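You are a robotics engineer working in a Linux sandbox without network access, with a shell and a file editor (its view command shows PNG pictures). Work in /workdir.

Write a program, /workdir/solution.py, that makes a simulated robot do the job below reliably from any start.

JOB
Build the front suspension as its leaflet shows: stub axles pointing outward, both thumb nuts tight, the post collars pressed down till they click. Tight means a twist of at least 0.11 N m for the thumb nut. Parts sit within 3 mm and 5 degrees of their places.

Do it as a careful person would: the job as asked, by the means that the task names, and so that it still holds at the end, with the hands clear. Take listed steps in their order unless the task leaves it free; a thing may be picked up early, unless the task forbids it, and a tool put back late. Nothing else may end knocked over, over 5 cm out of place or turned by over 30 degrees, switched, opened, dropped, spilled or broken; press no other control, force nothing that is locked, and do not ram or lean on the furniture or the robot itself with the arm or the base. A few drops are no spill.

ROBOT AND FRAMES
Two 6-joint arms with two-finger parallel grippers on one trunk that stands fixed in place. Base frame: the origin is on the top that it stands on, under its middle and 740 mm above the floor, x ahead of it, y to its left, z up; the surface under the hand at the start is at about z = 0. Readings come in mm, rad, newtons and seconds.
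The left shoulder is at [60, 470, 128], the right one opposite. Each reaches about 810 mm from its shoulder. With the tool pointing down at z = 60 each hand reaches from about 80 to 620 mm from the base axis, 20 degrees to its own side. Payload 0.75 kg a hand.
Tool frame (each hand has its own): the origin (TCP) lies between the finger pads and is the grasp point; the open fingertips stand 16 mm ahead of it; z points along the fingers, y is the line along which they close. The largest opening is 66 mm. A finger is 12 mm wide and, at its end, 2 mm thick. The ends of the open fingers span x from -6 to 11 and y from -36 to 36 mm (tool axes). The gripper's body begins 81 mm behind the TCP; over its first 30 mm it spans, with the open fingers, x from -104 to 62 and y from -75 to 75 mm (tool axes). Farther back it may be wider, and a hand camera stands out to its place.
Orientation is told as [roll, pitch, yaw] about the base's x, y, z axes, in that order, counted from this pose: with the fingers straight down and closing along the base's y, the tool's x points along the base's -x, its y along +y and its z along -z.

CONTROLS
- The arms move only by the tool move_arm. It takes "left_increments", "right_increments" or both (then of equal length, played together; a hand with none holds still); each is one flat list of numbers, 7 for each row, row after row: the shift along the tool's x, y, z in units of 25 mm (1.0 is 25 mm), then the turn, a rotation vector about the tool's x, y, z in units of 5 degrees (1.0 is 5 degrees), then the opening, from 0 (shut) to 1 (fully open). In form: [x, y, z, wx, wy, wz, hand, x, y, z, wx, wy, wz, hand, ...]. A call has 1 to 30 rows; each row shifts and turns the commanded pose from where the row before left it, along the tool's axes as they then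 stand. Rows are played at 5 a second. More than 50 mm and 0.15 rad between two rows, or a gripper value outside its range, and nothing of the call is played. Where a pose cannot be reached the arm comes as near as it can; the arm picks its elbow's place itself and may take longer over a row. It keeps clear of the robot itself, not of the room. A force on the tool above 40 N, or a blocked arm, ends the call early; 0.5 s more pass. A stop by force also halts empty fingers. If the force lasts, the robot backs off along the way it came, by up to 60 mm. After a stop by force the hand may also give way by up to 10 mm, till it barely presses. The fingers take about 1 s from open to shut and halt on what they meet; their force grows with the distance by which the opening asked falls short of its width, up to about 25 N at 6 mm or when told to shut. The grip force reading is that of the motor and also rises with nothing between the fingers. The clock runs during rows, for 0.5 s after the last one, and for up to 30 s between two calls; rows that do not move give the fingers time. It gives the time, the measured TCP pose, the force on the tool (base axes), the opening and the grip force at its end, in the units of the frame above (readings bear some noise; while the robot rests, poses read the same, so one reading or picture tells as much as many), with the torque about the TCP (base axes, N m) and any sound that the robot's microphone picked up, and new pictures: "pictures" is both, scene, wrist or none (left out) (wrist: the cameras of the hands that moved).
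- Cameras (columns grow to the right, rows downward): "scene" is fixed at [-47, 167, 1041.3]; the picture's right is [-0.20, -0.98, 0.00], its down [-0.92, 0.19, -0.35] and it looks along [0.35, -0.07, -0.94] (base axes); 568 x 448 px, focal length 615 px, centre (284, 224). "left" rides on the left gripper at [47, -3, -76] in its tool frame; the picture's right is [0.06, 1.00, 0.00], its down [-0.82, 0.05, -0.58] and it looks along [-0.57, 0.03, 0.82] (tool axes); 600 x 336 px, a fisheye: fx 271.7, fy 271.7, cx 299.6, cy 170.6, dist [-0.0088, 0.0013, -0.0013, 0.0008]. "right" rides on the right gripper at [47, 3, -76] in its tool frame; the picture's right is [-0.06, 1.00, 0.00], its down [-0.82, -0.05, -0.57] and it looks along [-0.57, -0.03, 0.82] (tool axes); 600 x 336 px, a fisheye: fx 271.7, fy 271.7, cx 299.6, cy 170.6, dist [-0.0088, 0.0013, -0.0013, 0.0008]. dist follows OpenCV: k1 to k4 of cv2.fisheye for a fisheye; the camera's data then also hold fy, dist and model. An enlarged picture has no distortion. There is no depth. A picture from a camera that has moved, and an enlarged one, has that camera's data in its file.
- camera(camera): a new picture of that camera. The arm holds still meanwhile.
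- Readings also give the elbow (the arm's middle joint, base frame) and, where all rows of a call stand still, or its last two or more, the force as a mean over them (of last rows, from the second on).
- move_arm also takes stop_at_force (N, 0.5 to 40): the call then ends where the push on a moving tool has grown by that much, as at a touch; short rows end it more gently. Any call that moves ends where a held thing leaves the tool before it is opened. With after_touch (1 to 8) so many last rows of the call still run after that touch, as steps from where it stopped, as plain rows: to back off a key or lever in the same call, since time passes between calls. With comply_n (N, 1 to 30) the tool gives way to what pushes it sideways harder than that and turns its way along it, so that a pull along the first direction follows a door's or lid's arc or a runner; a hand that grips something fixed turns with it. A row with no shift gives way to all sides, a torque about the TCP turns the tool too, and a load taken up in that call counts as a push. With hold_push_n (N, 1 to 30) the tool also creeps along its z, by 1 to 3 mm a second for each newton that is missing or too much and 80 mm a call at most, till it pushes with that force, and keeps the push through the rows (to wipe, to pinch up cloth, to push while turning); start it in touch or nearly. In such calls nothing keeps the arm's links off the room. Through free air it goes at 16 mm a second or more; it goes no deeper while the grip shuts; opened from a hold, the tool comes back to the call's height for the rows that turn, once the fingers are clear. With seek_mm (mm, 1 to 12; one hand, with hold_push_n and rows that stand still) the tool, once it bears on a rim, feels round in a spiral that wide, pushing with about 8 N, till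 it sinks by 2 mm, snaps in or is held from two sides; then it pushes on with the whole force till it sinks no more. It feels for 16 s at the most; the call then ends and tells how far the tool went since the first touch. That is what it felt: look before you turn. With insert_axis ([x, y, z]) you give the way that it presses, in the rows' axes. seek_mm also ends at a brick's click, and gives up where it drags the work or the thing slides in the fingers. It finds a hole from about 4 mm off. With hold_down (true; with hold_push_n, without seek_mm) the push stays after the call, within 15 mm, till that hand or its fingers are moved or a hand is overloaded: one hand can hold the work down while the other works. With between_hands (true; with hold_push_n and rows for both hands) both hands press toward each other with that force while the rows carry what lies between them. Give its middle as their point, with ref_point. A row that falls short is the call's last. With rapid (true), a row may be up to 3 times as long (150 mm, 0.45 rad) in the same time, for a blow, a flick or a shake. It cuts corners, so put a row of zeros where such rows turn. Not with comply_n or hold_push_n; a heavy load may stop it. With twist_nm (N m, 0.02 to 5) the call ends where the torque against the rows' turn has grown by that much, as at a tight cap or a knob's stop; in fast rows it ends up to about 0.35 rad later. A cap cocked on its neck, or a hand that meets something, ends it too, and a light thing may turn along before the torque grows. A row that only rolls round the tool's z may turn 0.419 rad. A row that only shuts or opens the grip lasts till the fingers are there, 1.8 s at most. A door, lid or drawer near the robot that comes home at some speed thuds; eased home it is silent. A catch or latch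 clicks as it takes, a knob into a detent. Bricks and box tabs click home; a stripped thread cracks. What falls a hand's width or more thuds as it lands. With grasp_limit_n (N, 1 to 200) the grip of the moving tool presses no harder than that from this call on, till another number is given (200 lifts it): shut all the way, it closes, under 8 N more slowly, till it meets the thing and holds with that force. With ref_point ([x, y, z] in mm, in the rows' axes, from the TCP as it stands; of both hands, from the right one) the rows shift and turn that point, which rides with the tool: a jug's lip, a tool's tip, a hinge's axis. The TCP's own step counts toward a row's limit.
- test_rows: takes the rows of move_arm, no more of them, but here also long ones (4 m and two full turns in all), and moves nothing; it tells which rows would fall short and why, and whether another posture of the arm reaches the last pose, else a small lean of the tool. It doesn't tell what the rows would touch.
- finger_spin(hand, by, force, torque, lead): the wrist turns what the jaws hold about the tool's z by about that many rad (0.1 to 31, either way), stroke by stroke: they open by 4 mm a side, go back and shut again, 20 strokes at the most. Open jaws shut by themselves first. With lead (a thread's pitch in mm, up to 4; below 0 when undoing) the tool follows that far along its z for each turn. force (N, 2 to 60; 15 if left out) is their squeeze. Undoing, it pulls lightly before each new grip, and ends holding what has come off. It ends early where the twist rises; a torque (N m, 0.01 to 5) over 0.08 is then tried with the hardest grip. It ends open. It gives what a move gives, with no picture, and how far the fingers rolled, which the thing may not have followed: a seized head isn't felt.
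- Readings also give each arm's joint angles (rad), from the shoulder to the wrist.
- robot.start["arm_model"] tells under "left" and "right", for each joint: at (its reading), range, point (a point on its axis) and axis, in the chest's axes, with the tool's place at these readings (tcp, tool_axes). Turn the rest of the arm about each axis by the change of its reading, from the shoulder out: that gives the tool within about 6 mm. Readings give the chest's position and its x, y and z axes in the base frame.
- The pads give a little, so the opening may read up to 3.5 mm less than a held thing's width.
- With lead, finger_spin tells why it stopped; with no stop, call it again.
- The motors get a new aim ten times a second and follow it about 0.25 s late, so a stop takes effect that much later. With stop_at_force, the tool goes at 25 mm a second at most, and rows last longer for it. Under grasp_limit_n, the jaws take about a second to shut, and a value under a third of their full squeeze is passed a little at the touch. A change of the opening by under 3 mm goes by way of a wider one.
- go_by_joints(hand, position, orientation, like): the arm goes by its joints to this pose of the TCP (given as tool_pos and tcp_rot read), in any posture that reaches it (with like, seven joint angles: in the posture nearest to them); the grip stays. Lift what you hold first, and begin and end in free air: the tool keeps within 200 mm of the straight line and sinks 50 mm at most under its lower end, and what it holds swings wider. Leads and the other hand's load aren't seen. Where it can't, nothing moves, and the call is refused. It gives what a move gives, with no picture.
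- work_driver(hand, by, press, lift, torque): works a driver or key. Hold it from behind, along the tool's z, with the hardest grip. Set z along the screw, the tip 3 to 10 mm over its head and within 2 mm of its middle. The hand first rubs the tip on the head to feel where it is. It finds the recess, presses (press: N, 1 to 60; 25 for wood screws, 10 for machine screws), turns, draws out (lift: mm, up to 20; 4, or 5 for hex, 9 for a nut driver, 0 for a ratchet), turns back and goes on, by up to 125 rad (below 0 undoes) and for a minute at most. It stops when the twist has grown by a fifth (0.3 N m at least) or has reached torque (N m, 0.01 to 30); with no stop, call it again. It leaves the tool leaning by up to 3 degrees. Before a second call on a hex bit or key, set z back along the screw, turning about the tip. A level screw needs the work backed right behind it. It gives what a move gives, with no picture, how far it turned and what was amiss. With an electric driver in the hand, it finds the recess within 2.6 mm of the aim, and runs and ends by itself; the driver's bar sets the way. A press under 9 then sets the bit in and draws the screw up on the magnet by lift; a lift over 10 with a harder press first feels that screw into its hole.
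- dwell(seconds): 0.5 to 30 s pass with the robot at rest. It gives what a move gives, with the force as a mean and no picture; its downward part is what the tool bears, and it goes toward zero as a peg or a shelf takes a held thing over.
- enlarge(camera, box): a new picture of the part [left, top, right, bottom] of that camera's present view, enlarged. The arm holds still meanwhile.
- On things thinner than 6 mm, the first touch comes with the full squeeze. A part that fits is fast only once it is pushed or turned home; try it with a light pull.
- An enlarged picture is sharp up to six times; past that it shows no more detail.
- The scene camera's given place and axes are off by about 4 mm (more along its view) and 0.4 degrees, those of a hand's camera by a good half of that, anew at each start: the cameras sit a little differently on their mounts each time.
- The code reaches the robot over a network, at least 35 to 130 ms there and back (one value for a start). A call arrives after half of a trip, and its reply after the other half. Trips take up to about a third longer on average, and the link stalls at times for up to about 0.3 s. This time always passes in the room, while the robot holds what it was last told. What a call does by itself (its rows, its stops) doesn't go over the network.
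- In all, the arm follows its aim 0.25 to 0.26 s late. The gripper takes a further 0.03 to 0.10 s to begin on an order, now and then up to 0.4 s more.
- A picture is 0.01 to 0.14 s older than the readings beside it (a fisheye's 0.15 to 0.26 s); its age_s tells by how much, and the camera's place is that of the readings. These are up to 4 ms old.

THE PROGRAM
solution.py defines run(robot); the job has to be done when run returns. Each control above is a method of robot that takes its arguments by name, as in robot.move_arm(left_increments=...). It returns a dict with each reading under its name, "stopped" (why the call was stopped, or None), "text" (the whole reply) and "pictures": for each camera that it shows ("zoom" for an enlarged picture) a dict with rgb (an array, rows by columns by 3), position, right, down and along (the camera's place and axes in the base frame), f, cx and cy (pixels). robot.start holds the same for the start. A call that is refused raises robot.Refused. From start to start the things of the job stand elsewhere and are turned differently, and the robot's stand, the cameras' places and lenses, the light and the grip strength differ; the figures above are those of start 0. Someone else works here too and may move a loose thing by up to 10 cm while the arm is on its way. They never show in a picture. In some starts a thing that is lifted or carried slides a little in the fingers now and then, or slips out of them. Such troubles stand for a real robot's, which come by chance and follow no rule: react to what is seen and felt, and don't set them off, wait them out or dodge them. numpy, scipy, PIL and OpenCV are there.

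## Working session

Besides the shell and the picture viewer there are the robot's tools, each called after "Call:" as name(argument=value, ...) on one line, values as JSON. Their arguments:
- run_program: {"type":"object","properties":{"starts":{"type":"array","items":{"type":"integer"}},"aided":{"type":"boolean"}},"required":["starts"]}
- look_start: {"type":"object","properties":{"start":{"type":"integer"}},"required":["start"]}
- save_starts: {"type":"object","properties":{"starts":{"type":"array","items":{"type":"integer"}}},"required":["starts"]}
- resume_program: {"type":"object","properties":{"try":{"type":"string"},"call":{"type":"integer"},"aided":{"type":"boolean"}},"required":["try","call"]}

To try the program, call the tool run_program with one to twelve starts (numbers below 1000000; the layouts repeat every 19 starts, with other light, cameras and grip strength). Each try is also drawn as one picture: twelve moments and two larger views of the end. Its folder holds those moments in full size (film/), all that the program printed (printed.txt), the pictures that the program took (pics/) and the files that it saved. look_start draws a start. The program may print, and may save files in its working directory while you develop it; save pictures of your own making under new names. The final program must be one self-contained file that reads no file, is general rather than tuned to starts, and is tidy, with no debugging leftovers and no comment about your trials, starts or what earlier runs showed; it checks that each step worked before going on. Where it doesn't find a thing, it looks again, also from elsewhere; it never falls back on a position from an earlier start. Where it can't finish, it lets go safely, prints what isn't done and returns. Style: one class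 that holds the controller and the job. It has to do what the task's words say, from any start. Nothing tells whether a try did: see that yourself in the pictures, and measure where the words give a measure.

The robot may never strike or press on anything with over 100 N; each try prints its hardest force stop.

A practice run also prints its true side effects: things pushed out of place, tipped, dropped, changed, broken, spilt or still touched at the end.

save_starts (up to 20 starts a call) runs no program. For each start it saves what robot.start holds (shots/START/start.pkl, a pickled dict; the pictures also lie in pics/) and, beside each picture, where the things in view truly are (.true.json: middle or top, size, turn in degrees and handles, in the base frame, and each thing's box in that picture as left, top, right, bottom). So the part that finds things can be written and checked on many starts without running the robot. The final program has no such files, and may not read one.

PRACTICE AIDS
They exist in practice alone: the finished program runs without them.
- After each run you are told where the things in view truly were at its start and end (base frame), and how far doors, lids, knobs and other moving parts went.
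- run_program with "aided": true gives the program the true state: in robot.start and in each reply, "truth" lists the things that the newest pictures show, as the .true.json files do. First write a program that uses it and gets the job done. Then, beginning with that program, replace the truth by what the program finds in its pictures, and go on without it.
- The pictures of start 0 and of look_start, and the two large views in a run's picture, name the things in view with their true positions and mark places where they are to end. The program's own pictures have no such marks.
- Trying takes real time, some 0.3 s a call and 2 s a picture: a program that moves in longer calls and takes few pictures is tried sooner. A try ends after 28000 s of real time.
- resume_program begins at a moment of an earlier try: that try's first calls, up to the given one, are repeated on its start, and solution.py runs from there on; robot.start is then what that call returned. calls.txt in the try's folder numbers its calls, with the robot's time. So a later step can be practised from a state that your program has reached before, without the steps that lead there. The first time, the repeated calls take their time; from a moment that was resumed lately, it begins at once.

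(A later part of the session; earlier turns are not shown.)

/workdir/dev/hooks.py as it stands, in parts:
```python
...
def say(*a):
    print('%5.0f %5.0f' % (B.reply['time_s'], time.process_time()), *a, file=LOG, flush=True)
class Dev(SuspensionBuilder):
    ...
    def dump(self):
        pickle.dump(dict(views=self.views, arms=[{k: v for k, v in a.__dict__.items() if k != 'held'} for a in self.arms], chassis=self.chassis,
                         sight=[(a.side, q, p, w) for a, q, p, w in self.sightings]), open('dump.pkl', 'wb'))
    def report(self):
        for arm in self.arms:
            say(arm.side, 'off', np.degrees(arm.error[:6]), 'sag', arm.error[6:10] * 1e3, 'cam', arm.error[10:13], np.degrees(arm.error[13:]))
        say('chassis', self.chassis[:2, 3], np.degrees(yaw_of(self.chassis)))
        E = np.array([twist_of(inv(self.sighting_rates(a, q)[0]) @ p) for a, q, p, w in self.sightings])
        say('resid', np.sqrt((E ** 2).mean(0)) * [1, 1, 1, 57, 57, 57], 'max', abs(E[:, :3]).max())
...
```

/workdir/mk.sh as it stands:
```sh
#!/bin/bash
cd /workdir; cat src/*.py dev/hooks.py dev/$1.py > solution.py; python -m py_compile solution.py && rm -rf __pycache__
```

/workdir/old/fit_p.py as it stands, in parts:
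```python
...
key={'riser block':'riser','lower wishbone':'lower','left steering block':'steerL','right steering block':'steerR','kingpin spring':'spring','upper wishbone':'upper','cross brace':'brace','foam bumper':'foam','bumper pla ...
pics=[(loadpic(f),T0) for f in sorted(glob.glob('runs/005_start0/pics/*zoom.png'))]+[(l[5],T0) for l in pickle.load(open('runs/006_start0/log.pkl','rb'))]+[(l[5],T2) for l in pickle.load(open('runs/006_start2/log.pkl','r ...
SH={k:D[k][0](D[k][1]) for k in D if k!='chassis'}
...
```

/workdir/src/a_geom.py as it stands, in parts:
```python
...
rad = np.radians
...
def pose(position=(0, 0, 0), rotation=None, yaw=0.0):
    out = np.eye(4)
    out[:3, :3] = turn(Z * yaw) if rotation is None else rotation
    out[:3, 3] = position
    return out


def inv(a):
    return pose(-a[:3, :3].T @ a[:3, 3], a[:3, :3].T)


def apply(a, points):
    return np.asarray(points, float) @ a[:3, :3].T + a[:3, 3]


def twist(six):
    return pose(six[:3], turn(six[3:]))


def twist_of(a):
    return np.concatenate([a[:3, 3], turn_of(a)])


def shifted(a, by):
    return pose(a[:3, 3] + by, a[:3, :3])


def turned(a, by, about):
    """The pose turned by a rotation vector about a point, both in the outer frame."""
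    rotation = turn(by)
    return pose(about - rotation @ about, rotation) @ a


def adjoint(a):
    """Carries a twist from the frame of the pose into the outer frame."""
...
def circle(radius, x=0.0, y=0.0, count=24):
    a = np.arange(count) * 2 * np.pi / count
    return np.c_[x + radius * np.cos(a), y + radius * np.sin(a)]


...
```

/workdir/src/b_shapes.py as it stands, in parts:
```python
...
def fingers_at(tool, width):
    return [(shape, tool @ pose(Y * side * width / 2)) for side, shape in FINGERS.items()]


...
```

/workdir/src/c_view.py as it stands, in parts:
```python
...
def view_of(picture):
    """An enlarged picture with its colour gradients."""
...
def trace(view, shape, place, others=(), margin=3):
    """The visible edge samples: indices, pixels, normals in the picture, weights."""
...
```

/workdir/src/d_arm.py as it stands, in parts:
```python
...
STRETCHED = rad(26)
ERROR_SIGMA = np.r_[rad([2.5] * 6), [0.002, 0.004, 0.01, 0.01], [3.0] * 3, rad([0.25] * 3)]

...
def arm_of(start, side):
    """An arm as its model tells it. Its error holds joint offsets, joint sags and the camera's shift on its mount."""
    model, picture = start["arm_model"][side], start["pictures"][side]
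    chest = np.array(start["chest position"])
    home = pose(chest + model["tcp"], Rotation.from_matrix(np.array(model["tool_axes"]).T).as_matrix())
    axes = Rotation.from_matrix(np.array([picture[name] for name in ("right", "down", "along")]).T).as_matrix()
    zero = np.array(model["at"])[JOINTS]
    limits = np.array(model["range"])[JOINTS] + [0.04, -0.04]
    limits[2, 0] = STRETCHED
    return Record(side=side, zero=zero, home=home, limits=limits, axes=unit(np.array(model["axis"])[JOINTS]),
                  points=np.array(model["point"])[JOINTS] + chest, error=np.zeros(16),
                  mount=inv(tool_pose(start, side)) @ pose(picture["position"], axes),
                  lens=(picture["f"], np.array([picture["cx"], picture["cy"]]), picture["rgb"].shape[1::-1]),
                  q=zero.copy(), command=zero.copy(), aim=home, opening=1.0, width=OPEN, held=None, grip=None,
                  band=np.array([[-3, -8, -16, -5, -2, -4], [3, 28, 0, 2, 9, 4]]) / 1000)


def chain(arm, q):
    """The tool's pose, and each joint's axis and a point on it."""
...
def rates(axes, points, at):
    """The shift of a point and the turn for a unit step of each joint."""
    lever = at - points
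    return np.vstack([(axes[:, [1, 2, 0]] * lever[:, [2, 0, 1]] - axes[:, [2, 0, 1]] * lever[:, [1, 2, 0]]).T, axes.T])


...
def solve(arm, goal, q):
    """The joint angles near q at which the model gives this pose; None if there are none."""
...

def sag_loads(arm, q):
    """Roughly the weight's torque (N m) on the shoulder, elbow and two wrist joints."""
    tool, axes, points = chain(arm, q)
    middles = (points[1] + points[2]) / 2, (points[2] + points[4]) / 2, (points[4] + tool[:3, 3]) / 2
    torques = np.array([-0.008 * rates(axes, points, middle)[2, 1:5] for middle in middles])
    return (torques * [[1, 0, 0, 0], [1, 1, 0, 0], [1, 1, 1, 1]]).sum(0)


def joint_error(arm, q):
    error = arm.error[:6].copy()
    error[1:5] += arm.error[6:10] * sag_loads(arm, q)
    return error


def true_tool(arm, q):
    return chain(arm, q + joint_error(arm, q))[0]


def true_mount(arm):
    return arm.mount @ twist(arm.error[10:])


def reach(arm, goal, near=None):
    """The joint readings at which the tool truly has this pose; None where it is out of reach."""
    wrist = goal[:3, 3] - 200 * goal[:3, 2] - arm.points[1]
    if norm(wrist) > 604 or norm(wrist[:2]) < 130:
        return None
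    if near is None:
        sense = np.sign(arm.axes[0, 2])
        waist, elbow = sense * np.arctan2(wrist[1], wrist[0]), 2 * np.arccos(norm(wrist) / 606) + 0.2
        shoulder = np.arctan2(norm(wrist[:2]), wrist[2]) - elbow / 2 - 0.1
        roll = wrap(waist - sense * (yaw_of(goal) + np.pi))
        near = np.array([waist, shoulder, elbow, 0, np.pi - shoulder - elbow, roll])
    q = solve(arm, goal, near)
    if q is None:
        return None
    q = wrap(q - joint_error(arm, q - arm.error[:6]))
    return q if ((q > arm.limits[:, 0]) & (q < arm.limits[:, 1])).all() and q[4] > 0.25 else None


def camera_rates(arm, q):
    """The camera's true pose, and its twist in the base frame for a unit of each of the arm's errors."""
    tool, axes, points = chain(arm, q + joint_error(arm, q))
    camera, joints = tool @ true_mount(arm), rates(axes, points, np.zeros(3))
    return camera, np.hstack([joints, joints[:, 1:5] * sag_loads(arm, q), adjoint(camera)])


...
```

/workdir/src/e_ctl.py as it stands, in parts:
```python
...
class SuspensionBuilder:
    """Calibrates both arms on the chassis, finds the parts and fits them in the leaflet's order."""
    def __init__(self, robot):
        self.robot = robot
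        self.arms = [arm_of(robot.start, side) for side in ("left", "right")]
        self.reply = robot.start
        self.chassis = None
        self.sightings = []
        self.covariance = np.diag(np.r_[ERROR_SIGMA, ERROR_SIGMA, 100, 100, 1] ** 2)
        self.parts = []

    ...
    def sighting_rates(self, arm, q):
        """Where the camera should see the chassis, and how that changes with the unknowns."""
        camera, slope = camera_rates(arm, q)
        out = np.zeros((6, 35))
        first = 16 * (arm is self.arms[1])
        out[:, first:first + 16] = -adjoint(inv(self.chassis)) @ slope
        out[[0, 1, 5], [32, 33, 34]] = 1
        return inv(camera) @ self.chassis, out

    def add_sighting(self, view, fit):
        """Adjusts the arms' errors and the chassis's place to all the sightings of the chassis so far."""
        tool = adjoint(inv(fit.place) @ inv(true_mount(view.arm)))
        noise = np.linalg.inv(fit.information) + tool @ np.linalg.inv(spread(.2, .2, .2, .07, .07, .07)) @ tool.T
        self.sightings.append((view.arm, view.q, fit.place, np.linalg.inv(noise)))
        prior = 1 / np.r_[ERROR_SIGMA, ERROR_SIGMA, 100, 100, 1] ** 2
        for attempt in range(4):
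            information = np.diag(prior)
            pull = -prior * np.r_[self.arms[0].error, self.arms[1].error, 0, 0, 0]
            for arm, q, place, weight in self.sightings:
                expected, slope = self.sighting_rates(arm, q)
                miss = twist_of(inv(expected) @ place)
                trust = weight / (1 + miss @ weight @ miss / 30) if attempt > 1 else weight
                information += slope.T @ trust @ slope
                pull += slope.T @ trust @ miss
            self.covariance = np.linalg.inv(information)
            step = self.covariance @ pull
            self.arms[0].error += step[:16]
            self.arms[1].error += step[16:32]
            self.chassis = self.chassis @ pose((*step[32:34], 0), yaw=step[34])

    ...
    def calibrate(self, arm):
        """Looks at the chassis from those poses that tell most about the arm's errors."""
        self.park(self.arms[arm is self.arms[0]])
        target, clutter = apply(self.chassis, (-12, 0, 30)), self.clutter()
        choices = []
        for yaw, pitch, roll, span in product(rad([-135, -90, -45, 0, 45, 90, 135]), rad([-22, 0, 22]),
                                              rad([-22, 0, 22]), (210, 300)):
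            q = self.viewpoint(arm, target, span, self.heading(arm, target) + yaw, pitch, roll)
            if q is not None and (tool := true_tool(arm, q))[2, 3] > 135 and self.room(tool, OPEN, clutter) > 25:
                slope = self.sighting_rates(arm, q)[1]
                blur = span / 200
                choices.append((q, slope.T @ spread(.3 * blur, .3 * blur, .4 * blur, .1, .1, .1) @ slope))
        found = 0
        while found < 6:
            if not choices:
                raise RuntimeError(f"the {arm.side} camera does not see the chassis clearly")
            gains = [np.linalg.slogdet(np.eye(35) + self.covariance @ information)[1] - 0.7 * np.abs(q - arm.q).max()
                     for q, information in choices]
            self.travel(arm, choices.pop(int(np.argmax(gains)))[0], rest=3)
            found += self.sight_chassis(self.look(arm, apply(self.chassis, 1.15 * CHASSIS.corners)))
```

```bash
cd /workdir; ls runs; for d in runs/011*; do echo $d; cat $d/log.txt; done; cat grid.py; cat models.py | head -150
```

```text
002_start1
003_start0
004_start0
005_start0
005_start2
006_start0
006_start2
007_start0
007_start13
007_start2
007_start5
007_start7
008_start13
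008_start2
008_start5
008_start7
009_start11
009_start2
009_start7
010_start2
010_start7
011_start0
011_start11
011_start14
runs/011_start0
    6     4 found [365.23 104.16]
   39     9 cal left 7
   39     9 left off [ 0.    0.13  0.29  1.05  0.61 -0.99] sag [-0.31 -1.54 -2.88  0.42] cam [ 2.52 -1.54 -1.79] [-0.04 -0.05 -0.04]
   39     9 right off [0. 0. 0. 0. 0. 0.] sag [0. 0. 0. 0.] cam [0. 0. 0.] [0. 0. 0.]
   39     9 chassis [363.08 106.84] -0.3083641358549774
   39     9 resid [0.3  0.19 0.41 0.07 0.13 0.05] max 0.9288683311602313
   85    15 cal right 13
   85    15 left off [-1.43 -0.29  1.11  1.01  0.56 -1.29] sag [-0.   -3.94  2.6   1.58] cam [ 2.54 -1.92 -1.33] [-0.02 -0.02 -0.02]
   85    15 right off [-0.87 -1.14  0.02  4.4  -2.69  0.92] sag [ 0.72  1.94  5.23 -4.04] cam [-1.57  2.8  -1.77] [-0.02  0.07  0.07]
   85    15 chassis [371.45 115.49] 0.781521527808316
   85    15 resid [0.38 0.42 0.41 0.19 0.14 0.09] max 0.9372042179959976
   87    15 right 150 90 15 [ 136.13 -116.    288.22]
   91    15 right 420 90 0 [ 344.31 -158.96  271.03]
   94    15 right 450 330 8 [ 387.78 -344.34  282.6 ]
   97    15 right 170 300 22 [ 167.42 -290.18  289.54]
  104    16 left 150 90 15 [135.63 112.42 289.42]
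  109    16 left 420 90 0 [345.4  155.94 273.06]
  112    16 left 450 330 15 [423.37 330.19 289.42]
  115    16 left 170 300 22 [168.2  286.54 290.32]
runs/011_start11
    6     4 found [310.83 163.15]
   38     9 cal left 7
   38     9 left off [ 0.    0.   -0.02 -1.    2.18 -3.52] sag [-0.   -0.14  1.5   1.72] cam [-0.28 -1.53  2.79] [-0.27  0.17  0.16]
   38     9 right off [0. 0. 0. 0. 0. 0.] sag [0. 0. 0. 0.] cam [0. 0. 0.] [0. 0. 0.]
   38     9 chassis [311.75 162.38] 0.18555402959631898
   38     9 resid [0.33 0.28 0.13 0.1  0.09 0.05] max 0.6702170825721794
   74    14 cal right 13
   74    14 left off [-0.43 -0.21  0.18 -1.01  2.16 -3.63] sag [ 0.27 -0.43  3.66  1.8 ] cam [-0.28 -1.58  2.86] [-0.27  0.18  0.17]
   74    14 right off [-1.04 -0.37 -0.    3.7   0.84  0.48] sag [ 0.46 -0.62 -1.61  9.67] cam [ 0.27  2.91 -0.41] [ 0.06 -0.1  -0.07]
   74    14 chassis [313.67 164.82] 0.48962776498184146
   74    14 resid [0.32 0.25 0.09 0.09 0.09 0.06] max 0.8175295818319057
   75    14 right 150 90 15 [ 136.89 -117.24  289.29]
   80    14 right 420 90 0 [ 344.18 -160.61  271.79]
   83    14 right 450 330 15 [ 420.02 -333.88  289.29]
   85    15 right 170 300 22 [ 167.79 -291.49  290.73]
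   93    15 left 150 90 15 [135.99 116.16 293.2 ]
   98    15 left 420 90 0 [343.23 159.98 275.78]
  101    16 left 450 330 15 [420.43 332.54 293.2 ]
  104    16 left 170 300 22 [167.56 289.78 294.51]
runs/011_start14
    6     4 found [434.51  68.89]
   40     8 cal left 7
   40     8 left off [-0.    0.11  0.3  -2.94 -2.17 -1.23] sag [ 0.03 -1.69  0.63  4.19] cam [ 2.55 -1.13 -2.69] [0.04 0.24 0.17]
   40     8 right off [0. 0. 0. 0. 0. 0.] sag [0. 0. 0. 0.] cam [0. 0. 0.] [0. 0. 0.]
   40     8 chassis [430.59  67.49] 0.6420990311468737
   40     8 resid [0.43 0.32 0.29 0.11 0.14 0.06] max 0.8116868971407882
   80    13 cal right 13
   80    13 left off [ 1.48  0.59 -0.42 -2.96 -2.07 -0.96] sag [-0.34 -0.35 -3.02  6.26] cam [ 2.25 -0.97 -3.01] [0.03 0.23 0.16]
   80    13 right off [-0.38  1.12 -0.39 -1.19  1.36 -1.18] sag [-0.94 -1.1  -6.28 -1.47] cam [ 0.97 -1.4  -2.36] [ 0.01 -0.06 -0.06]
   80    13 chassis [421.09  57.1 ] -0.5431626794877134
   80    13 resid [0.48 0.42 0.3  0.16 0.15 0.12] max 1.1130488132809688
   82    13 right 150 90 15 [ 138.36 -113.44  289.41]
   87    14 right 420 90 0 [ 347.23 -158.16  272.96]
   90    14 right 450 330 15 [ 424.   -333.03  289.42]
   92    14 right 170 300 22 [ 170.45 -288.42  290.36]
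  100    15 left 150 90 15 [135.08 112.27 287.66]
  105    15 left 420 90 0 [345.31 155.21 271.36]
  108    15 left 450 330 8 [390.38 341.45 282.46]
  111    15 left 170 300 22 [167.64 286.4  288.58]
import sys,numpy as np
from PIL import Image,ImageDraw
def grid(files,out,cols=3,scale=1.0,label=True):
    ims=[Image.open(f).convert('RGB') if isinstance(f,str) else Image.fromarray(f) for f in files]
    w=int(max(i.width for i in ims)*scale);h=int(max(i.height for i in ims)*scale)
    rows=(len(ims)+cols-1)//cols
    G=Image.new('RGB',(w*cols,h*rows))
    for k,i in enumerate(ims):
        if scale!=1: i=i.resize((int(i.width*scale),int(i.height*scale)),Image.LANCZOS)
        if label and isinstance(files[k],str): ImageDraw.Draw(i).text((3,3),files[k].split('/')[-1],fill=(0,255,255))
        G.paste(i,((k%cols)*w,(k//cols)*h))
    G.save(out)
if __name__=='__main__':
    grid(sys.argv[4:],sys.argv[1],int(sys.argv[2]),float(sys.argv[3]))
exec(open('/workdir/old/src1/a_geom.py').read()); exec(open('/workdir/old/src1/c_view.py').read())
import pickle,json,glob
from PIL import Image
np.set_printoptions(precision=3,suppress=True,linewidth=200)
def camof(p): 
    u,_,v=np.linalg.svd(np.array([p['right'],p['down'],p['along']]).T); return pose(p['position'],u@v)
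def loadpic(f):
    d=json.load(open(f.replace('.png','.json')));d['rgb']=np.array(Image.open(f).convert('RGB'));return d
def draw(v,items,scale=2,crop=None):
    im=cv2.resize(v.rgb,None,fx=scale,fy=scale,interpolation=cv2.INTER_CUBIC)
    for k,(sh,pl,oth) in enumerate(items):
        seen,px,n,w=v.trace(sh,pl,oth)
        for p,ww in zip((px+0.5)*scale-0.5,w):
            if ww>0.1: cv2.circle(im,(int(round(p[0])),int(round(p[1]))),0 if scale<2 else 1,[(0,255,0),(255,0,255),(0,255,255),(255,255,0)][k%4],-1)
    return im
class P(dict):
    __getattr__=dict.__getitem__
def m_chassis(p):
    s=[prism(box(p.bx0,p.bx1,-p.by,p.by,p.br),0,p.bz,0.0),
       prism(box(-66,36,-32,32),3,19,weight=0),
       prism(rounded([(p.wax-2,-p.hy),(p.cx,-p.hy),(p.cx,p.hy),(p.wax-2,p.hy)],[0,p.cr,p.cr,0]),p.z0,p.z1,p.bv),
       prism(rounded([(p.nx,-p.ny),(p.wx,-p.wy),(p.wax,-p.hy),(p.wax,p.hy),(p.wx,p.wy),(p.nx,p.ny)],[p.nr,p.nr,0,0,p.nr,p.nr]),p.z0,p.z1,p.bv)]
    for y in (1,-1):
        s+=[pin(-p.px,24*y,p.pr,p.z1-1,p.pz,p.pt,p.ph),pin(p.px,24*y,p.sr,p.z1-1,p.sz,p.st,p.sh),pin(p.ox,p.oy*y,p.orad,p.z1-1,p.oz,p.ot,p.oh)]
        for x in (p.s0,p.s1): s.append(prism(circle(p.scr,x,p.sy*y),p.bz,p.bz+0.4,holes=[(x,p.sy*y,p.shr,0)],blocks=False,weight=0.0))
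    return Shape(s)
D={}
D['chassis']=m_chassis,P(bx0=-70,bx1=50,by=62,br=4,bz=3,wax=-34,hy=40,cx=40,cr=3,z0=19,z1=22,bv=0.4,nx=-80,ny=44,wx=-57,wy=55,nr=3,px=16,pr=2.5,pz=77,pt=0.7,ph=1,sr=2.5,sz=91,st=0.7,sh=1,ox=-62,oy=30,orad=3.3,oz=76,ot=0.6,oh=0.6,s0=-63,s1=43,sy=55,scr=3.5,shr=1.3)
def m_bar(p): return Shape([prism(box(-p.l,p.l,-p.w,p.w,p.r),0,p.h,p.bv,[(x,0,p.hr,p.hb) for x in (-p.hx,p.hx)])])
D['riser']=m_bar,P(l=23,w=7,r=1.5,h=8,bv=0.5,hr=2.8,hb=0.4,hx=16)
D['brace']=m_bar,P(l=33,w=8,r=5,h=8,bv=0.5,hr=2.8,hb=0.4,hx=24)
D['plate']=m_bar,P(l=42,w=10,r=6,h=8,bv=0.5,hr=3.8,hb=0.4,hx=30)
def m_wish(p):
    s=[prism(box(-p.l,p.l,-p.w,p.w,p.r),0,p.h,p.bv,[(x,0,p.hr,p.hb) for x in (-p.hx,p.hx)]),
       prism(box(-p.e,p.e,p.k-p.e,p.k+p.e,p.er),0,p.eh,p.bv,[(0,p.k,p.kr,p.hb)] if 'kz' not in p else [])]
    for x in (1,-1): s.append(prism(strip((x*p.a0,3),(x*p.a1,54),p.aw),p.az0,p.az1,0))
    if 'kz' in p: s.append(pin(0,p.k,p.kr,7,p.kz,p.kt,p.kh))
    return Shape(s)
D['upper']=m_wish,P(l=23,w=7,r=1.5,h=8,bv=0.4,hr=2.8,hb=0.4,hx=16,e=8,k=57,er=4,eh=8,kr=2.4,a0=18,a1=3,aw=7,az0=0,az1=7.7)
D['lower']=m_wish,P(l=23,w=7,r=1.5,h=34,bv=0.4,hr=2.8,hb=0.4,hx=16,e=8,k=57,er=4,eh=8,kr=2,a0=18,a1=3,aw=7,az0=0,az1=7.7,kz=45,kt=0.6,kh=1)
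def m_ring(p): return Shape([prism(circle(p.r,count=36),p.z0,p.h,p.bv,[(0,0,p.hr,p.hb)],gap=1.0)])
D['collar']=m_ring,P(r=7,z0=0,h=10,bv=0.6,hr=3.4,hb=0.4)
D['nut']=m_ring,P(r=7.2,z0=1.5,h=11,bv=0,hr=2.7,hb=0)
D['spring']=m_ring,P(r=5.9,z0=0,h=11.5,bv=0,hr=4.5,hb=0)
def m_foam(p): return Shape([prism(rounded([(p.x0,-p.y0),(p.x1,-p.y1),(p.x2,-p.y2),(p.x2,p.y2),(p.x1,p.y1),(p.x0,p.y0)],[p.r0,p.r1,p.r2,p.r2,p.r1,p.r0]),0,p.h,p.bv,[(0,y,p.hr,0) for y in (-30,30)],gap=2.5)])
D['foam']=m_foam,P(x0=-26,y0=36,x1=-8,y1=63,x2=16,y2=63,r0=15,r1=12,r2=8,h=22,bv=0.5,hr=3.8)
def m_steer(p,side=1):
    ax=pose((0,0,p.az),turn(X*-side*np.pi/2))
    s=[prism(box(-p.w,p.w,-p.w,p.w,p.r),0,p.h,p.bv,gap=1.0),prism(circle(p.br),p.h-1,p.bz,p.bb,[(0,0,p.hr,p.hb)],gap=1.0),
       prism(circle(p.fr),p.w-1,p.fl,0,frame=ax,gap=1.0),prism(circle(p.ar),p.w,p.al,0.3,frame=ax,gap=1.0),
       prism(rounded(strip((3,side*p.y0),(p.x1,side*p.y1),p.aw),[0,p.cr,p.cr,0]),p.z0,p.z1,p.bv,gap=1.0),
       Solid([(circle(p.sr*np.cos(a),p.sx,side*p.sy,12),p.sz+p.sr*np.sin(a)) for a in rad([-75,-50,-25,0,25,50,75])],weight=0.4)]
    return Shape(s)
D['steerL']=m_steer,P(w=6.5,r=1.5,h=13,bv=0.4,br=3.9,bz=16,bb=0.4,hr=2.3,hb=0.3,az=6.5,fr=5,fl=8.5,ar=2.5,al=29,y0=-0.5,x1=29,y1=-6,aw=8,cr=1.5,z0=6,z1=10,sr=2.3,sx=26,sy=-5.3,sz=14.7)
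D['steerR']=(lambda p:m_steer(p,-1)),D['steerL'][1]
def shapefit(name,obs,free,p=None,fixed_z=False,iters=4,prior_sd=1.0,sig_end=0.8):
    mk,p0=D[name]; p=P(p or p0); keys=free; base=P(p)
    for it in range(iters):
        shs={};dsh={}
        for o in obs:
            m=o.get('mk',mk)
            if m not in shs:
                shs[m]=m(p); dsh[m]=[]
                for k in keys:
                    for h in (1e-4,-1e-4,1e-5,-1e-5,1e-6):
                        s2=m(P(p,**{k:p[k]+h}))
                        if len(s2.point)==len(shs[m].point) and abs(s2.point-shs[m].point).max()<50*abs(h): break
                    else: print('unstable',k); s2=shs[m]
                    dsh[m].append((s2.point-shs[m].point)/h)
        n=len(keys);H=np.eye(n)/prior_sd**2;g=-np.array([p[k]-base[k] for k in keys])/prior_sd**2;Q=[]
        for o in obs:
            m=o.get('mk',mk);sh=shs[m];v=o['v']
            sig=[4,2.5,1.5,1.0,sig_end][min(it,4)] if iters>=5 else [1.5,1.0,sig_end,sig_end][min(it,3)]
            f=v.refine(sh,o['pl'],o['prior'],o.get('oth',()),reach=12 if it==0 else 5);o['pl']=f.place;Q.append(f.quality)
            seen,px,nr,w=v.trace(sh,f.place,o.get('oth',()));off,st=v.peaks(px,nr,int(3*sig)+2)
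            b=st*np.exp(-0.5*(off/sig)**2);t=b.sum(1);r=(b*off).sum(1)/(t+1e-9);tr=w*t/(t+0.25)/sig**2
            Jp=v.slopes(sh,f.place,seen,nr);Js=np.array([(Jp[:,:3]*d[seen]).sum(1) for d in dsh[m]]).T
            A=Jp.T@(Jp*tr[:,None])+o['prior'];B=Jp.T@(Js*tr[:,None]);Ai=np.linalg.inv(A)
            H+=Js.T@(Js*tr[:,None])-B.T@Ai@B; g+=Js.T@(tr*r)-B.T@Ai@(Jp.T@(tr*r))
        d=np.linalg.solve(H,g)
        for k,x in zip(keys,d):p[k]+=x
    sd=np.sqrt(np.diag(np.linalg.inv(H)))
    print(name,'Q',np.round(Q,2));print('  ',', '.join(f'{k}={p[k]:.2f}(±{s:.2f})' for k,s in zip(keys,sd)))
    return p
```

View /workdir/start0/pics/000_scene.png

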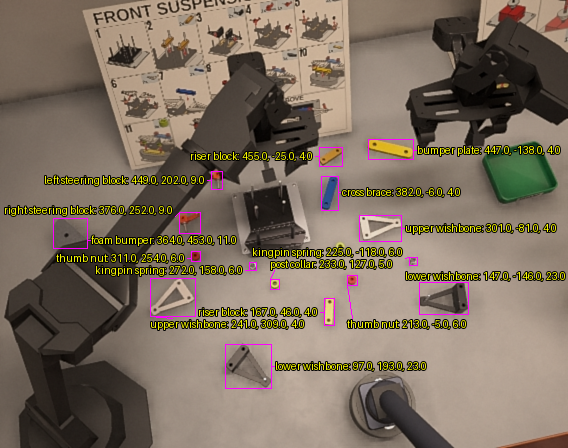

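```bash
cd /workdir; cat > lib.py <<'EOF'
import os,glob,pickle,json
os.environ.setdefault('OMP_NUM_THREADS','1')
for _f in sorted(glob.glob('/workdir/src/*.py')): exec(compile(open(_f).read(),_f,'exec'))
from PIL import Image
np.set_printoptions(precision=2,suppress=True,linewidth=220)
def loadpic(f):
    d=json.load(open(f.replace('.png','.json')));d['rgb']=np.array(Image.open(f).convert('RGB'));return d
def load(run):
    d=pickle.load(open(run+'/dump.pkl','rb')); R=Record(**d); R.arms={a['side']:Record(**a) for a in d['arms']}
    R.files=sorted(glob.glob(run+'/pics/*zoom.png')); return R
def getview(R,k):
    p=loadpic(R.files[k]); v=view_of(p); m=R.views[k]; v.rgb=p['rgb']; v.arm=R.arms[m['side']]; v.q=m['q']; v.meta=m
    v.fingers=fingers_at(inv(true_mount(v.arm)),m['width']); v.camera=true_tool(v.arm,v.q)@true_mount(v.arm); return v
def draw(v,items,scale=2):
    im=cv2.resize(v.rgb,None,fx=scale,fy=scale,interpolation=cv2.INTER_CUBIC)
    for k,it in enumerate(items):
        sh,pl=it[:2]; oth=it[2] if len(it)>2 else ()
        seen,px,n,w=trace(v,sh,pl,oth)
        for p,ww in zip((px+0.5)*scale-0.5,w):
            if ww>0.1: cv2.circle(im,(int(round(p[0])),int(round(p[1]))),0 if scale<2 else 1,[(0,255,0),(255,0,255),(0,255,255),(255,255,0)][k%4],-1)
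    return im
EOF
cat > an11.py <<'EOF'
from lib import *
from scipy.optimize import least_squares
import sys
runs=sorted(glob.glob('runs/011*'))
def loads(arm,q):
    tool,axes,points=chain(arm,q)
    l=sag_loads(arm,q)
    com=apply(tool,(25,0,-90))
    t=-0.008*rates(axes,points,com)[2]
    return l,t
def fit(R,opt):
    S=R.sight
    names=[];sig=[]
    def add(n,s): names.append(n);sig.append(s)
    for s in 'LR':
        for k in range(6): add(f'{s}o{k}',rad(opt.get('big',2.5) if k<3 else 3))
        for k in range(4): add(f'{s}s{k}',[.002,.004,.01,.01][k]*opt.get('sag',1))
        for k in range(3): add(f'{s}c{k}',3)
        for k in range(3): add(f'{s}r{k}',rad(.25))
        for k in range(3): add(f'{s}b{k}',opt.get('base',1e-4))
        for k in range(2): add(f'{s}t{k}',rad(opt.get('tilt',1e-5)))
        add(f'{s}f',opt.get('f',1e-7))
        for k in range(3): add(f'{s}w{k}',opt.get('w',1e-7))
        for k in range(3): add(f'{s}k{k}',opt.get('k',1e-7))
        for k in range(6): add(f'{s}g{k}',opt.get('g',1e-7))
    for n in 'xy': add(n,100)
    add('yaw',1); sig=np.array(sig); n=(len(sig)-3)//2
    def res(x,full=False):
        p=x*sig; out=[];E=[]
        ch=R.chassis@pose((p[-3],p[-2],0),yaw=p[-1])
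        for side,q,pl,W in S:
            a=R.arms[side]; e=p[:n] if side=='left' else p[n:2*n]
            l,t=loads(a,q); dq=e[:6].copy(); dq[1:5]+=e[6:10]*l; dq[3:]+=e[22:25]*t[3:]+e[25:28]*np.tanh(t[3:]/0.03); dq+=e[28:34]*(q-a.zero)
            B=turned(pose(e[16:19]),np.r_[e[19:21],0],a.points[0])
            cam=B@chain(a,q+dq)[0]@a.mount@twist(e[10:16])
            ex=inv(cam)@ch; m=pl.copy(); c=apply(m,(-12,0,25)); m[2,3]+=c[2]*e[21]
            r=twist_of(inv(ex)@m); E.append(r); out.append(np.linalg.cholesky(W).T@r)
        if full: return np.array(E),ch,p,np.concatenate(out)
        return np.r_[np.concatenate(out),x]
    r=least_squares(res,np.zeros(len(sig)),method='lm')
    E,ch,p,o=res(r.x,True); ev=r.cost*2+np.linalg.slogdet(r.jac.T@r.jac)[1]
    return ev,o@o,E,ch,dict(zip(names,p))
if __name__=='__main__':
  for run in runs:
    R=load(run); print(run)
    for opt in [{},dict(big=.3),dict(f=.01),dict(f=.01,big=.3),dict(f=.01,big=.05),dict(f=.01,big=.3,base=3),dict(f=.01,big=.3,w=.03),dict(f=.01,big=.3,k=.005),dict(f=.01,big=.3,g=.005),dict(f=.01,big=.3,tilt=.3)]:
        ev,chi,E,ch,p=fit(R,opt)
        print('%-45s ev %.0f chi %.0f'%(opt,ev,chi),np.sqrt((E**2).mean(0))*[1,1,1,57,57,57],ch[:2,3],'f %.4f %.4f'%(p['Lf'],p['Rf']),np.degrees([p[s+'o'+str(k)] for s in 'LR' for k in range(6)]))
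EOF
export OMP_NUM_THREADS=1 OPENBLAS_NUM_THREADS=1; time python an11.py
```

```text
runs/011_start0
{}                                            ev 437 chi 198 [0.39 0.42 0.4  0.18 0.15 0.09] [371.52 115.74] f -0.0000 -0.0000 [-1.45 -0.34  1.37  1.01  0.54 -1.32 -0.87 -1.06 -0.16  4.41 -2.66  0.94]
{'big': 0.3}                                  ev 464 chi 206 [0.4  0.39 0.47 0.19 0.15 0.09] [371.48 115.64] f -0.0000 -0.0000 [-1.44 -0.38  0.41  1.01  0.57 -1.31 -0.87 -0.91 -0.02  4.41 -2.63  0.94]
{'f': 0.01}                                   ev 439 chi 195 [0.37 0.45 0.41 0.17 0.15 0.09] [371.61 115.83] f -0.0008 -0.0054 [-1.46 -0.33  1.41  1.01  0.53 -1.32 -0.88 -0.95  0.1   4.42 -2.64  0.91]
{'f': 0.01, 'big': 0.3}                       ev 465 chi 203 [0.37 0.42 0.47 0.18 0.15 0.09] [371.56 115.71] f -0.0001 -0.0061 [-1.45 -0.38  0.41  1.01  0.57 -1.31 -0.88 -0.81  0.03  4.42 -2.6   0.91]
{'f': 0.01, 'big': 0.05}                      ev 1190 chi 573 [0.63 0.66 1.02 0.36 0.24 0.08] [367.34 113.22] f -0.0063 -0.0085 [-0.78 -0.21  0.04  0.92  0.68 -0.99 -0.54 -0.23  0.01  4.29 -2.28  1.54]
{'f': 0.01, 'big': 0.3, 'base': 3}            ev 320 chi 74 [0.29 0.28 0.3  0.13 0.11 0.05] [369.61 115.39] f 0.0023 -0.0069 [-0.86 -0.03  0.11  1.06  0.71 -0.98 -0.66 -0.09 -0.03  4.34 -2.62  1.28]
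{'f': 0.01, 'big': 0.3, 'w': 0.03}            ev 463 chi 173 [0.31 0.27 0.46 0.19 0.13 0.09] [371.21 115.31] f -0.0002 -0.0102 [-1.38 -0.35  0.44  1.01  0.58 -1.28 -0.86 -0.83  0.12  4.38 -2.6   0.97]
{'f': 0.01, 'big': 0.3, 'k': 0.005}           ev 463 chi 173 [0.34 0.28 0.45 0.2  0.13 0.09] [371.16 115.19] f 0.0003 -0.0115 [-1.37 -0.33  0.37  1.02  0.59 -1.26 -0.87 -0.84  0.15  4.4  -2.59  0.96]
{'f': 0.01, 'big': 0.3, 'g': 0.005}           ev 409 chi 123 [0.26 0.3  0.41 0.18 0.1  0.09] [370.05 115.5 ] f -0.0041 -0.0157 [-1.29 -0.39  0.32  1.01  0.52 -1.23 -0.78 -0.24  0.05  4.35 -2.83  1.12]
{'f': 0.01, 'big': 0.3, 'tilt': 0.3}          ev 380 chi 102 [0.33 0.37 0.37 0.09 0.09 0.05] [370.92 116.68] f 0.0016 -0.0028 [-1.51  0.19  0.28  1.09  0.57 -1.17 -0.76 -0.11  0.03  4.3  -2.62  0.68]
runs/011_start11
{}                                            ev 294 chi 57 [0.33 0.24 0.09 0.08 0.09 0.06] [313.73 164.78] f -0.0000 -0.0000 [-0.43 -0.18  0.18 -1.01  2.17 -3.64 -1.05 -0.39  0.03  3.7   0.84  0.48]
{'big': 0.3}                                  ev 288 chi 58 [0.34 0.24 0.1  0.09 0.09 0.05] [313.62 164.81] f -0.0000 -0.0000 [-0.42 -0.21  0.07 -1.01  2.17 -3.64 -1.03 -0.3   0.01  3.69  0.86  0.5 ]
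{'f': 0.01}                                   ev 298 chi 56 [0.32 0.23 0.11 0.08 0.09 0.05] [313.73 164.8 ] f -0.0031 -0.0010 [-0.43 -0.18  0.18 -1.01  2.16 -3.65 -1.05 -0.35  0.09  3.7   0.85  0.48]
{'f': 0.01, 'big': 0.3}                       ev 291 chi 57 [0.32 0.23 0.12 0.09 0.09 0.05] [313.61 164.84] f -0.0033 -0.0017 [-0.42 -0.21  0.07 -1.01  2.15 -3.64 -1.03 -0.25  0.03  3.69  0.87  0.51]
{'f': 0.01, 'big': 0.05}                      ev 607 chi 172 [0.54 0.28 0.47 0.17 0.15 0.06] [311.51 164.33] f -0.0058 -0.0053 [-0.12 -0.19  0.02 -1.03  2.13 -3.62 -0.71 -0.05  0.01  3.41  0.9   1.08]
{'f': 0.01, 'big': 0.3, 'base': 3}            ev 276 chi 39 [0.28 0.21 0.13 0.08 0.07 0.05] [311.8  165.23] f -0.0024 -0.0033 [-0.35 -0.03  0.03 -1.01  2.21 -3.51 -0.65 -0.12 -0.03  3.61  0.91  0.8 ]
{'f': 0.01, 'big': 0.3, 'w': 0.03}            ev 302 chi 51 [0.3  0.19 0.12 0.08 0.08 0.05] [313.52 164.6 ] f -0.0024 -0.0036 [-0.39 -0.18  0.01 -1.01  2.16 -3.65 -1.01 -0.28  0.09  3.65  0.84  0.58]
{'f': 0.01, 'big': 0.3, 'k': 0.005}           ev 304 chi 51 [0.28 0.21 0.12 0.08 0.08 0.05] [313.56 164.65] f -0.0018 -0.0033 [-0.4  -0.18 -0.01 -1.02  2.14 -3.66 -1.02 -0.28  0.11  3.65  0.81  0.57]
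{'f': 0.01, 'big': 0.3, 'g': 0.005}           ev 302 chi 46 [0.24 0.24 0.12 0.09 0.08 0.05] [312.82 165.04] f -0.0032 -0.0029 [-0.35 -0.2   0.13 -1.02  2.13 -3.63 -0.96 -0.1  -0.04  3.65  0.82  0.62]
{'f': 0.01, 'big': 0.3, 'tilt': 0.3}          ev 283 chi 40 [0.3  0.21 0.09 0.07 0.07 0.05] [312.62 164.84] f -0.0031 -0.0003 [-0.36  0.01  0.11 -0.92  2.14 -3.62 -0.95 -0.04  0.    3.7   0.85  0.62]
runs/011_start14
{}                                            ev 400 chi 165 [0.46 0.42 0.32 0.15 0.16 0.11] [421.    57.03] f -0.0000 -0.0000 [ 1.49  0.59 -0.4  -2.96 -2.07 -0.96 -0.37  1.15 -0.23 -1.21  1.38 -1.17]
{'big': 0.3}                                  ev 420 chi 168 [0.46 0.41 0.34 0.16 0.16 0.12] [420.74  57.11] f -0.0000 -0.0000 [ 1.5   0.48 -0.11 -2.95 -2.09 -0.95 -0.34  0.97 -0.04 -1.22  1.33 -1.15]
{'f': 0.01}                                   ev 397 chi 156 [0.41 0.4  0.31 0.15 0.16 0.11] [421.13  57.02] f -0.0065 -0.0032 [ 1.48  0.77 -0.09 -2.96 -2.08 -0.98 -0.38  1.22 -0.07 -1.2   1.38 -1.18]
{'f': 0.01, 'big': 0.3}                       ev 419 chi 160 [0.42 0.4  0.33 0.16 0.16 0.12] [420.8   57.11] f -0.0055 -0.0013 [ 1.5   0.6  -0.04 -2.96 -2.09 -0.96 -0.34  0.99 -0.03 -1.22  1.34 -1.14]
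{'f': 0.01, 'big': 0.05}                      ev 1180 chi 448 [0.53 0.68 0.74 0.28 0.21 0.11] [422.44  59.66] f -0.0022 0.0098 [ 1.07  0.07 -0.   -2.76 -2.17 -1.23 -0.3   0.23 -0.01 -1.3   1.01 -1.21]
{'f': 0.01, 'big': 0.3, 'base': 3}            ev 341 chi 98 [0.32 0.27 0.27 0.12 0.13 0.08] [421.61  60.25] f -0.0065 -0.0003 [ 0.62  0.14  0.2  -2.93 -2.1  -1.27 -0.11  0.36  0.02 -1.17  1.46 -1.42]
{'f': 0.01, 'big': 0.3, 'w': 0.03}            ev 429 chi 149 [0.41 0.33 0.32 0.16 0.15 0.11] [421.    57.34] f -0.0059 0.0011 [ 1.46  0.6  -0.03 -2.95 -2.08 -0.97 -0.35  1.04 -0.09 -1.2   1.33 -1.17]
{'f': 0.01, 'big': 0.3, 'k': 0.005}           ev 421 chi 137 [0.38 0.28 0.33 0.15 0.14 0.11] [421.23  57.53] f -0.0073 0.0042 [ 1.44  0.62  0.01 -2.97 -2.05 -0.99 -0.36  1.03 -0.14 -1.2   1.31 -1.2 ]
{'f': 0.01, 'big': 0.3, 'g': 0.005}           ev 406 chi 133 [0.39 0.28 0.3  0.15 0.14 0.12] [421.77  57.76] f -0.0024 0.0068 [ 1.37  0.2   0.07 -2.95 -1.97 -1.   -0.4   0.38 -0.05 -1.17  1.59 -1.27]
{'f': 0.01, 'big': 0.3, 'tilt': 0.3}          ev 311 chi 49 [0.19 0.25 0.18 0.1  0.07 0.07] [419.78  56.83] f -0.0058 -0.0060 [ 1.53  0.15  0.09 -2.81 -2.15 -0.98 -0.33  0.49 -0.03 -1.06  1.35 -0.91]
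real	6m27.118s
user	6m26.662s
sys	0m0.316s
```

```bash
cd /workdir; python - <<'EOF'
import re
p='src/d_arm.py'; s=open(p).read()
s=s.replace('''ERROR_SIGMA = np.r_[rad([2.5] * 6), [0.002, 0.004, 0.01, 0.01], [3.0] * 3, rad([0.25] * 3)]''','''ERROR_SIGMA = np.r_[rad([0.7, 0.3, 0.3, 3, 3, 3]), [0.001, 0.002, 0.005, 0.005], [2.5] * 3, rad([0.25] * 3),
                    [2.5] * 3, rad([0.3] * 2)]
ERRORS = len(ERROR_SIGMA)
UNKNOWN_SIGMA = np.r_[ERROR_SIGMA, ERROR_SIGMA, 100, 100, 1]''')
s=s.replace('''Its error holds joint offsets, joint sags and the camera's shift on its mount."""''','''Its error holds joint offsets, joint sags and shifts of the camera and the foot."""''')
s=s.replace("error=np.zeros(16)","error=np.zeros(ERRORS)")
s=s.replace('''def true_tool(arm, q):
    return chain(arm, q + joint_error(arm, q))[0]
''','''def true_foot(arm):
    return shifted(turned(np.eye(4), np.r_[arm.error[19:], 0], arm.points[1]), arm.error[16:19])


def true_tool(arm, q):
    return true_foot(arm) @ chain(arm, q + joint_error(arm, q))[0]
''')
s=s.replace("twist(arm.error[10:])","twist(arm.error[10:16])")
s=s.replace('''    wrist = goal[:3, 3] - 200''','''    goal = inv(true_foot(arm)) @ goal
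    wrist = goal[:3, 3] - 200''')
s=s.replace('''    camera, joints = tool @ true_mount(arm), rates(axes, points, np.zeros(3))
    return camera, np.hstack([joints, joints[:, 1:5] * sag_loads(arm, q), adjoint(camera)])''','''    camera = true_foot(arm) @ tool @ true_mount(arm)
    joints = adjoint(true_foot(arm)) @ rates(axes, points, np.zeros(3))
    return camera, np.hstack([joints, joints[:, 1:5] * sag_loads(arm, q), adjoint(camera),
                              adjoint(pose(arm.points[1]))[:, :5]])''')
open(p,'w').write(s)
p='src/e_ctl.py'; s=open(p).read()
s=s.replace("np.diag(np.r_[ERROR_SIGMA, ERROR_SIGMA, 100, 100, 1] ** 2)","np.diag(UNKNOWN_SIGMA ** 2)")
s=s.replace('''        out = np.zeros((6, 35))
        first = 16 * (arm is self.arms[1])
        out[:, first:first + 16] =''','''        out = np.zeros((6, len(UNKNOWN_SIGMA)))
        first = ERRORS * (arm is self.arms[1])
        out[:, first:first + ERRORS] =''')
s=s.replace("[32, 33, 34]","[-3, -2, -1]").replace("prior = 1 / np.r_[ERROR_SIGMA, ERROR_SIGMA, 100, 100, 1] ** 2","prior = 1 / UNKNOWN_SIGMA ** 2")
s=s.replace("step[:16]","step[:ERRORS]").replace("step[16:32]","step[ERRORS:-3]").replace("pose((*step[32:34], 0), yaw=step[34])","pose((*step[-3:-1], 0), yaw=step[-1])")
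s=s.replace("np.eye(35)","np.eye(len(information))")
open(p,'w').write(s)
p='dev/hooks.py'; s=open(p).read()
s=s.replace("np.degrees(arm.error[13:]))","np.degrees(arm.error[13:16]), 'foot', arm.error[16:19], np.degrees(arm.error[19:]))")
open(p,'w').write(s)
EOF
cat > an11b.py <<'EOF'
from lib import *
from scipy.optimize import minimize
runs=sorted(glob.glob('runs/011*'))
data=[]
for run in runs:
    R=load(run); b=SuspensionBuilder.__new__(SuspensionBuilder); b.arms=[R.arms['left'],R.arms['right']]
    for a in b.arms: a.error=np.r_[a.error,np.zeros(ERRORS-len(a.error))]
    b.chassis=R.chassis; S=[(R.arms[s],q,p,w) for s,q,p,w in R.sight]
    for it in range(4):
        prior=1/UNKNOWN_SIGMA**2; H=np.diag(prior); x=np.r_[b.arms[0].error,b.arms[1].error,0,0,0]; g=-prior*x; J=[];r=[];E=[]
        for a,q,p,w in S:
            e,sl=b.sighting_rates(a,q); m=twist_of(inv(e)@p); L=np.linalg.cholesky(w).T; E.append(m)
            c=apply(p,(-12,0,25)); ff=np.r_[p[:3,:3].T@Z*c[2],0,0,0]
            ex=np.zeros((6,2+12+6)); ex[:,int(a is b.arms[1])]=ff; o=ERRORS*(a is b.arms[1])
            ex[:,2+6*(o>0):8+6*(o>0)]=sl[:,o:o+6]*(q-a.zero)
            tool,axes,points=chain(a,q); t=-0.008*rates(axes,points,apply(tool,(25,0,-90)))[2]
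            ex[:,14+3*(o>0):17+3*(o>0)]=sl[:,o+3:o+6]*np.tanh(t[3:]/.03)
            J.append(L@np.c_[sl,ex]); r.append(L@(m+sl@x)); H+=sl.T@w@sl; g+=sl.T@w@m
        d=np.linalg.solve(H,g); b.arms[0].error+=d[:ERRORS]; b.arms[1].error+=d[ERRORS:-3]; b.chassis=b.chassis@pose((*d[-3:-1],0),yaw=d[-1])
    print(run,b.chassis[:2,3],np.sqrt((np.array(E)**2).mean(0))*[1,1,1,57,57,57])
    for arm in b.arms: print('  off',np.degrees(arm.error[:6]), 'sag', arm.error[6:10] * 1e3, 'cam', arm.error[10:13], np.degrees(arm.error[13:16]), 'foot', arm.error[16:19], np.degrees(arm.error[19:]))
    data.append((np.vstack(J),np.concatenate(r)))
names=['waist','sh','el','wrist','sagS','sagE','sagW','cam','camr','foot','tilt','f','gain','back','noise']
h0=np.array([rad(.7),rad(.3),rad(.3),rad(3),.001,.002,.005,2.5,rad(.25),2.5,rad(.3),.003,.002,.002,1])
def sig(h):
    e=np.r_[h[0],h[1],h[2],[h[3]]*3,h[4],h[5],h[6],h[6],[h[7]]*3,[h[8]]*3,[h[9]]*3,[h[10]]*2]
    return np.r_[e,e,100,100,1,[h[11]]*2,[h[12]]*12,[h[13]]*6]
def ev(l):
    h=h0*np.exp(l); s=sig(h); t=0
    for J,r in data:
        A=J*s; C=A@A.T+np.eye(len(r))*h[-1]**2; t+=r@np.linalg.solve(C,r)+np.linalg.slogdet(C)[1]
    return t+0.2*l@l
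o=minimize(ev,np.zeros(len(h0)),method='L-BFGS-B'); print(ev(0*h0),o.fun)
print({n:round(float(v),2) for n,v in zip(names,np.exp(o.x))})
EOF
export OMP_NUM_THREADS=1 OPENBLAS_NUM_THREADS=1; time python an11b.py
```

```text
runs/011_start0 [370.15 116.25] [0.29 0.25 0.31 0.09 0.06 0.05]
  off [-1.14  0.    0.07  1.15  0.68 -0.98] sag [-0.13 -0.41 -1.68 -0.68] cam [ 2.55 -1.49 -1.94] [-0.04 -0.05 -0.05] foot [ 0.4   3.21 -0.98] [ 0.06 -0.18]
  off [-0.63 -0.11 -0.11  4.28 -2.6   0.97] sag [-0.14 -1.07  1.34  0.48] cam [-1.06  2.31 -1.38] [-0.06 -0.02  0.01] foot [-0.4  -3.21  0.25] [0.25 0.22]
runs/011_start11 [311.92 164.32] [0.23 0.2  0.09 0.07 0.06 0.05]
  off [-0.17 -0.06  0.05 -0.9   2.23 -3.53] sag [-0.   -0.63 -0.83  0.86] cam [-0.2  -1.33  2.41] [-0.3   0.19  0.17] foot [-0.5   1.29 -0.81] [ 0.13 -0.11]
  off [-0.82 -0.16 -0.11  3.73  0.98  0.86] sag [ 0.36 -0.59 -1.8   4.82] cam [ 0.5   3.07 -0.84] [ 0.04 -0.09 -0.06] foot [ 0.5  -1.29 -1.37] [ 0.11 -0.24]
runs/011_start14 [419.96  57.65] [0.22 0.24 0.22 0.08 0.06 0.06]
  off [ 1.26 -0.05  0.1  -2.81 -2.1  -1.1 ] sag [ 0.25 -0.46  0.99  2.52] cam [ 2.71 -0.99 -2.97] [0.04 0.2  0.12] foot [-1.2  -2.06 -1.08] [ 0.13 -0.23]
  off [-0.28  0.34 -0.02 -1.07  1.37 -1.04] sag [-0.26 -0.03 -1.29 -4.06] cam [ 0.58 -0.81 -2.44] [0.11 0.04 0.02] foot [ 1.2   2.06 -1.5 ] [-0.17 -0.4 ]
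852.8899752262763 766.8976357584395
{'waist': 1.25, 'sh': 0.54, 'el': 0.34, 'wrist': 0.71, 'sagS': 0.09, 'sagE': 0.26, 'sagW': 0.15, 'cam': 0.71, 'camr': 0.58, 'foot': 0.84, 'tilt': 0.74, 'f': 1.0, 'gain': 0.07, 'back': 0.07, 'noise': 0.95}
real	0m4.435s
user	0m3.985s
sys	0m0.340s
```

```bash
cd /workdir; python - <<'EOF'
p='src/d_arm.py'; s=open(p).read()
a=s.index('ERROR_SIGMA ='); b=s.index('ERRORS =')
s=s[:a]+"ERROR_SIGMA = np.r_[rad([0.9, 0.2, 0.15, 2.5, 2.5, 2.5]), [2.0] * 3, rad([0.18] * 3), [2.2] * 3, rad([0.25] * 2)]\n"+s[b:]
a=s.index('def sag_loads'); b=s.index('def true_foot')
s=s[:a]+s[b:]
s=s.replace("joint offsets, joint sags and shifts","joint offsets and shifts")
s=s.replace("arm.error[19:]","arm.error[15:]").replace("arm.error[16:19]","arm.error[12:15]").replace("arm.error[10:16]","arm.error[6:12]")
s=s.replace("q + joint_error(arm, q)","q + arm.error[:6]").replace("q - joint_error(arm, q - arm.error[:6])","q - arm.error[:6]")
s=s.replace('''np.hstack([joints, joints[:, 1:5] * sag_loads(arm, q), adjoint(camera),
                              adjoint(pose(arm.points[1]))[:, :5]])''','''np.hstack([joints, adjoint(camera), adjoint(pose(arm.points[1]))[:, :5]])''')
open(p,'w').write(s)
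p='dev/hooks.py'; s=open(p).read()
a=s.index("say(arm.side, 'off'"); b=s.index("\n",a)
s=s[:a]+"say(arm.side, 'off', np.degrees(arm.error[:6]), 'cam', arm.error[6:9], np.degrees(arm.error[9:12]), 'foot', arm.error[12:15], np.degrees(arm.error[15:]))"+s[b:]
open(p,'w').write(s)
EOF
ls runs/011_start0/pics | tail -20; python grid.py tmp/g.png 4 0.75 $(ls runs/011_start0/pics/*zoom.png | tail -8); python -c "
import json;d=json.load(open('/workdir/start0/pics/000_scene.json'));print(d)"; ls shots/0 shots/0/pics; cat shots/0/pics/*scene.true.json | head -c 1500
```

```text
039_zoom.json
039_zoom.png
041_zoom.json
041_zoom.png
045_zoom.json
045_zoom.png
048_zoom.json
048_zoom.png
050_zoom.json
050_zoom.png
053_zoom.json
053_zoom.png
057_zoom.json
057_zoom.png
059_zoom.json
059_zoom.png
061_zoom.json
061_zoom.png
064_zoom.json
064_zoom.png
{'position': [-47.0, 167.0, 1041.3], 'right': [-0.2034, -0.9791, 0.0], 'down': [-0.916, 0.1903, -0.3533], 'along': [0.3459, -0.0719, -0.9355], 'f': 615.4, 'cx': 284.0, 'cy': 224.0, 'age_s': 0.117}
shots/0:
pics
start.pkl

shots/0/pics:
000_left.json
000_left.png
000_left.true.json
000_right.json
000_right.png
000_right.true.json
000_scene.json
000_scene.png
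000_scene.true.json
{"time_s": 0.0, "things": [{"name": "riser block", "centre": [455.0, -25.0, 4.0], "size": [14.0, 46.0, 8.0], "yaw": -156.0, "tilt": 0, "foot_top_z": [0.0, 8.0], "box": [319, 147, 342, 166]}, {"name": "lower wishbone", "centre": [97.0, 193.0, 23.0], "size": [72.0, 46.0, 45.0], "yaw": -140.0, "tilt": 0, "foot_top_z": [0.0, 45.0], "box": [225, 344, 271, 388]}, {"name": "left steering block", "centre": [449.0, 202.0, 9.0], "size": [36.0, 38.0, 17.0], "yaw": -7.0, "tilt": 0, "foot_top_z": [0.0, 17.0], "box": [211, 171, 222, 189]}, {"name": "kingpin spring", "centre": [272.0, 158.0, 6.0], "size": [12.0, 12.0, 12.0], "yaw": 146.0, "tilt": 0, "foot_top_z": [0.0, 12.0], "box": [249, 262, 256, 270]}, {"name": "upper wishbone", "centre": [241.0, 309.0, 4.0], "size": [72.0, 46.0, 8.0], "yaw": 114.0, "tilt": 0, "foot_top_z": [0.0, 8.0], "box": [150, 278, 195, 316]}, {"name": "riser block", "centre": [167.0, 46.0, 4.0], "size": [14.0, 46.0, 8.0], "yaw": 73.0, "tilt": 0, "foot_top_z": [0.0, 8.0], "box": [324, 298, 334, 325]}, {"name": "lower wishbone", "centre": [147.0, -146.0, 23.0], "size": [72.0, 46.0, 45.0], "yaw": 80.0, "tilt": 0, "foot_top_z": [0.0, 45.0], "box": [419, 282, 468, 314]}, {"name": "right steering block", "centre": [376.0, 252.0, 9.0], "size": [36.0, 38.0, 17.0], "yaw": -177.0, "tilt": 0, "foot_top_z": [0.0, 17.0], "box": [179, 212, 200, 233]}, {"name": "kingpin spring", "centre": [225.0, -118.0, 6.0], "size": [12.0, 12.0, 12.0], "yaw": 126.0, "tilt": 0, "foot_top_z": [0.
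```

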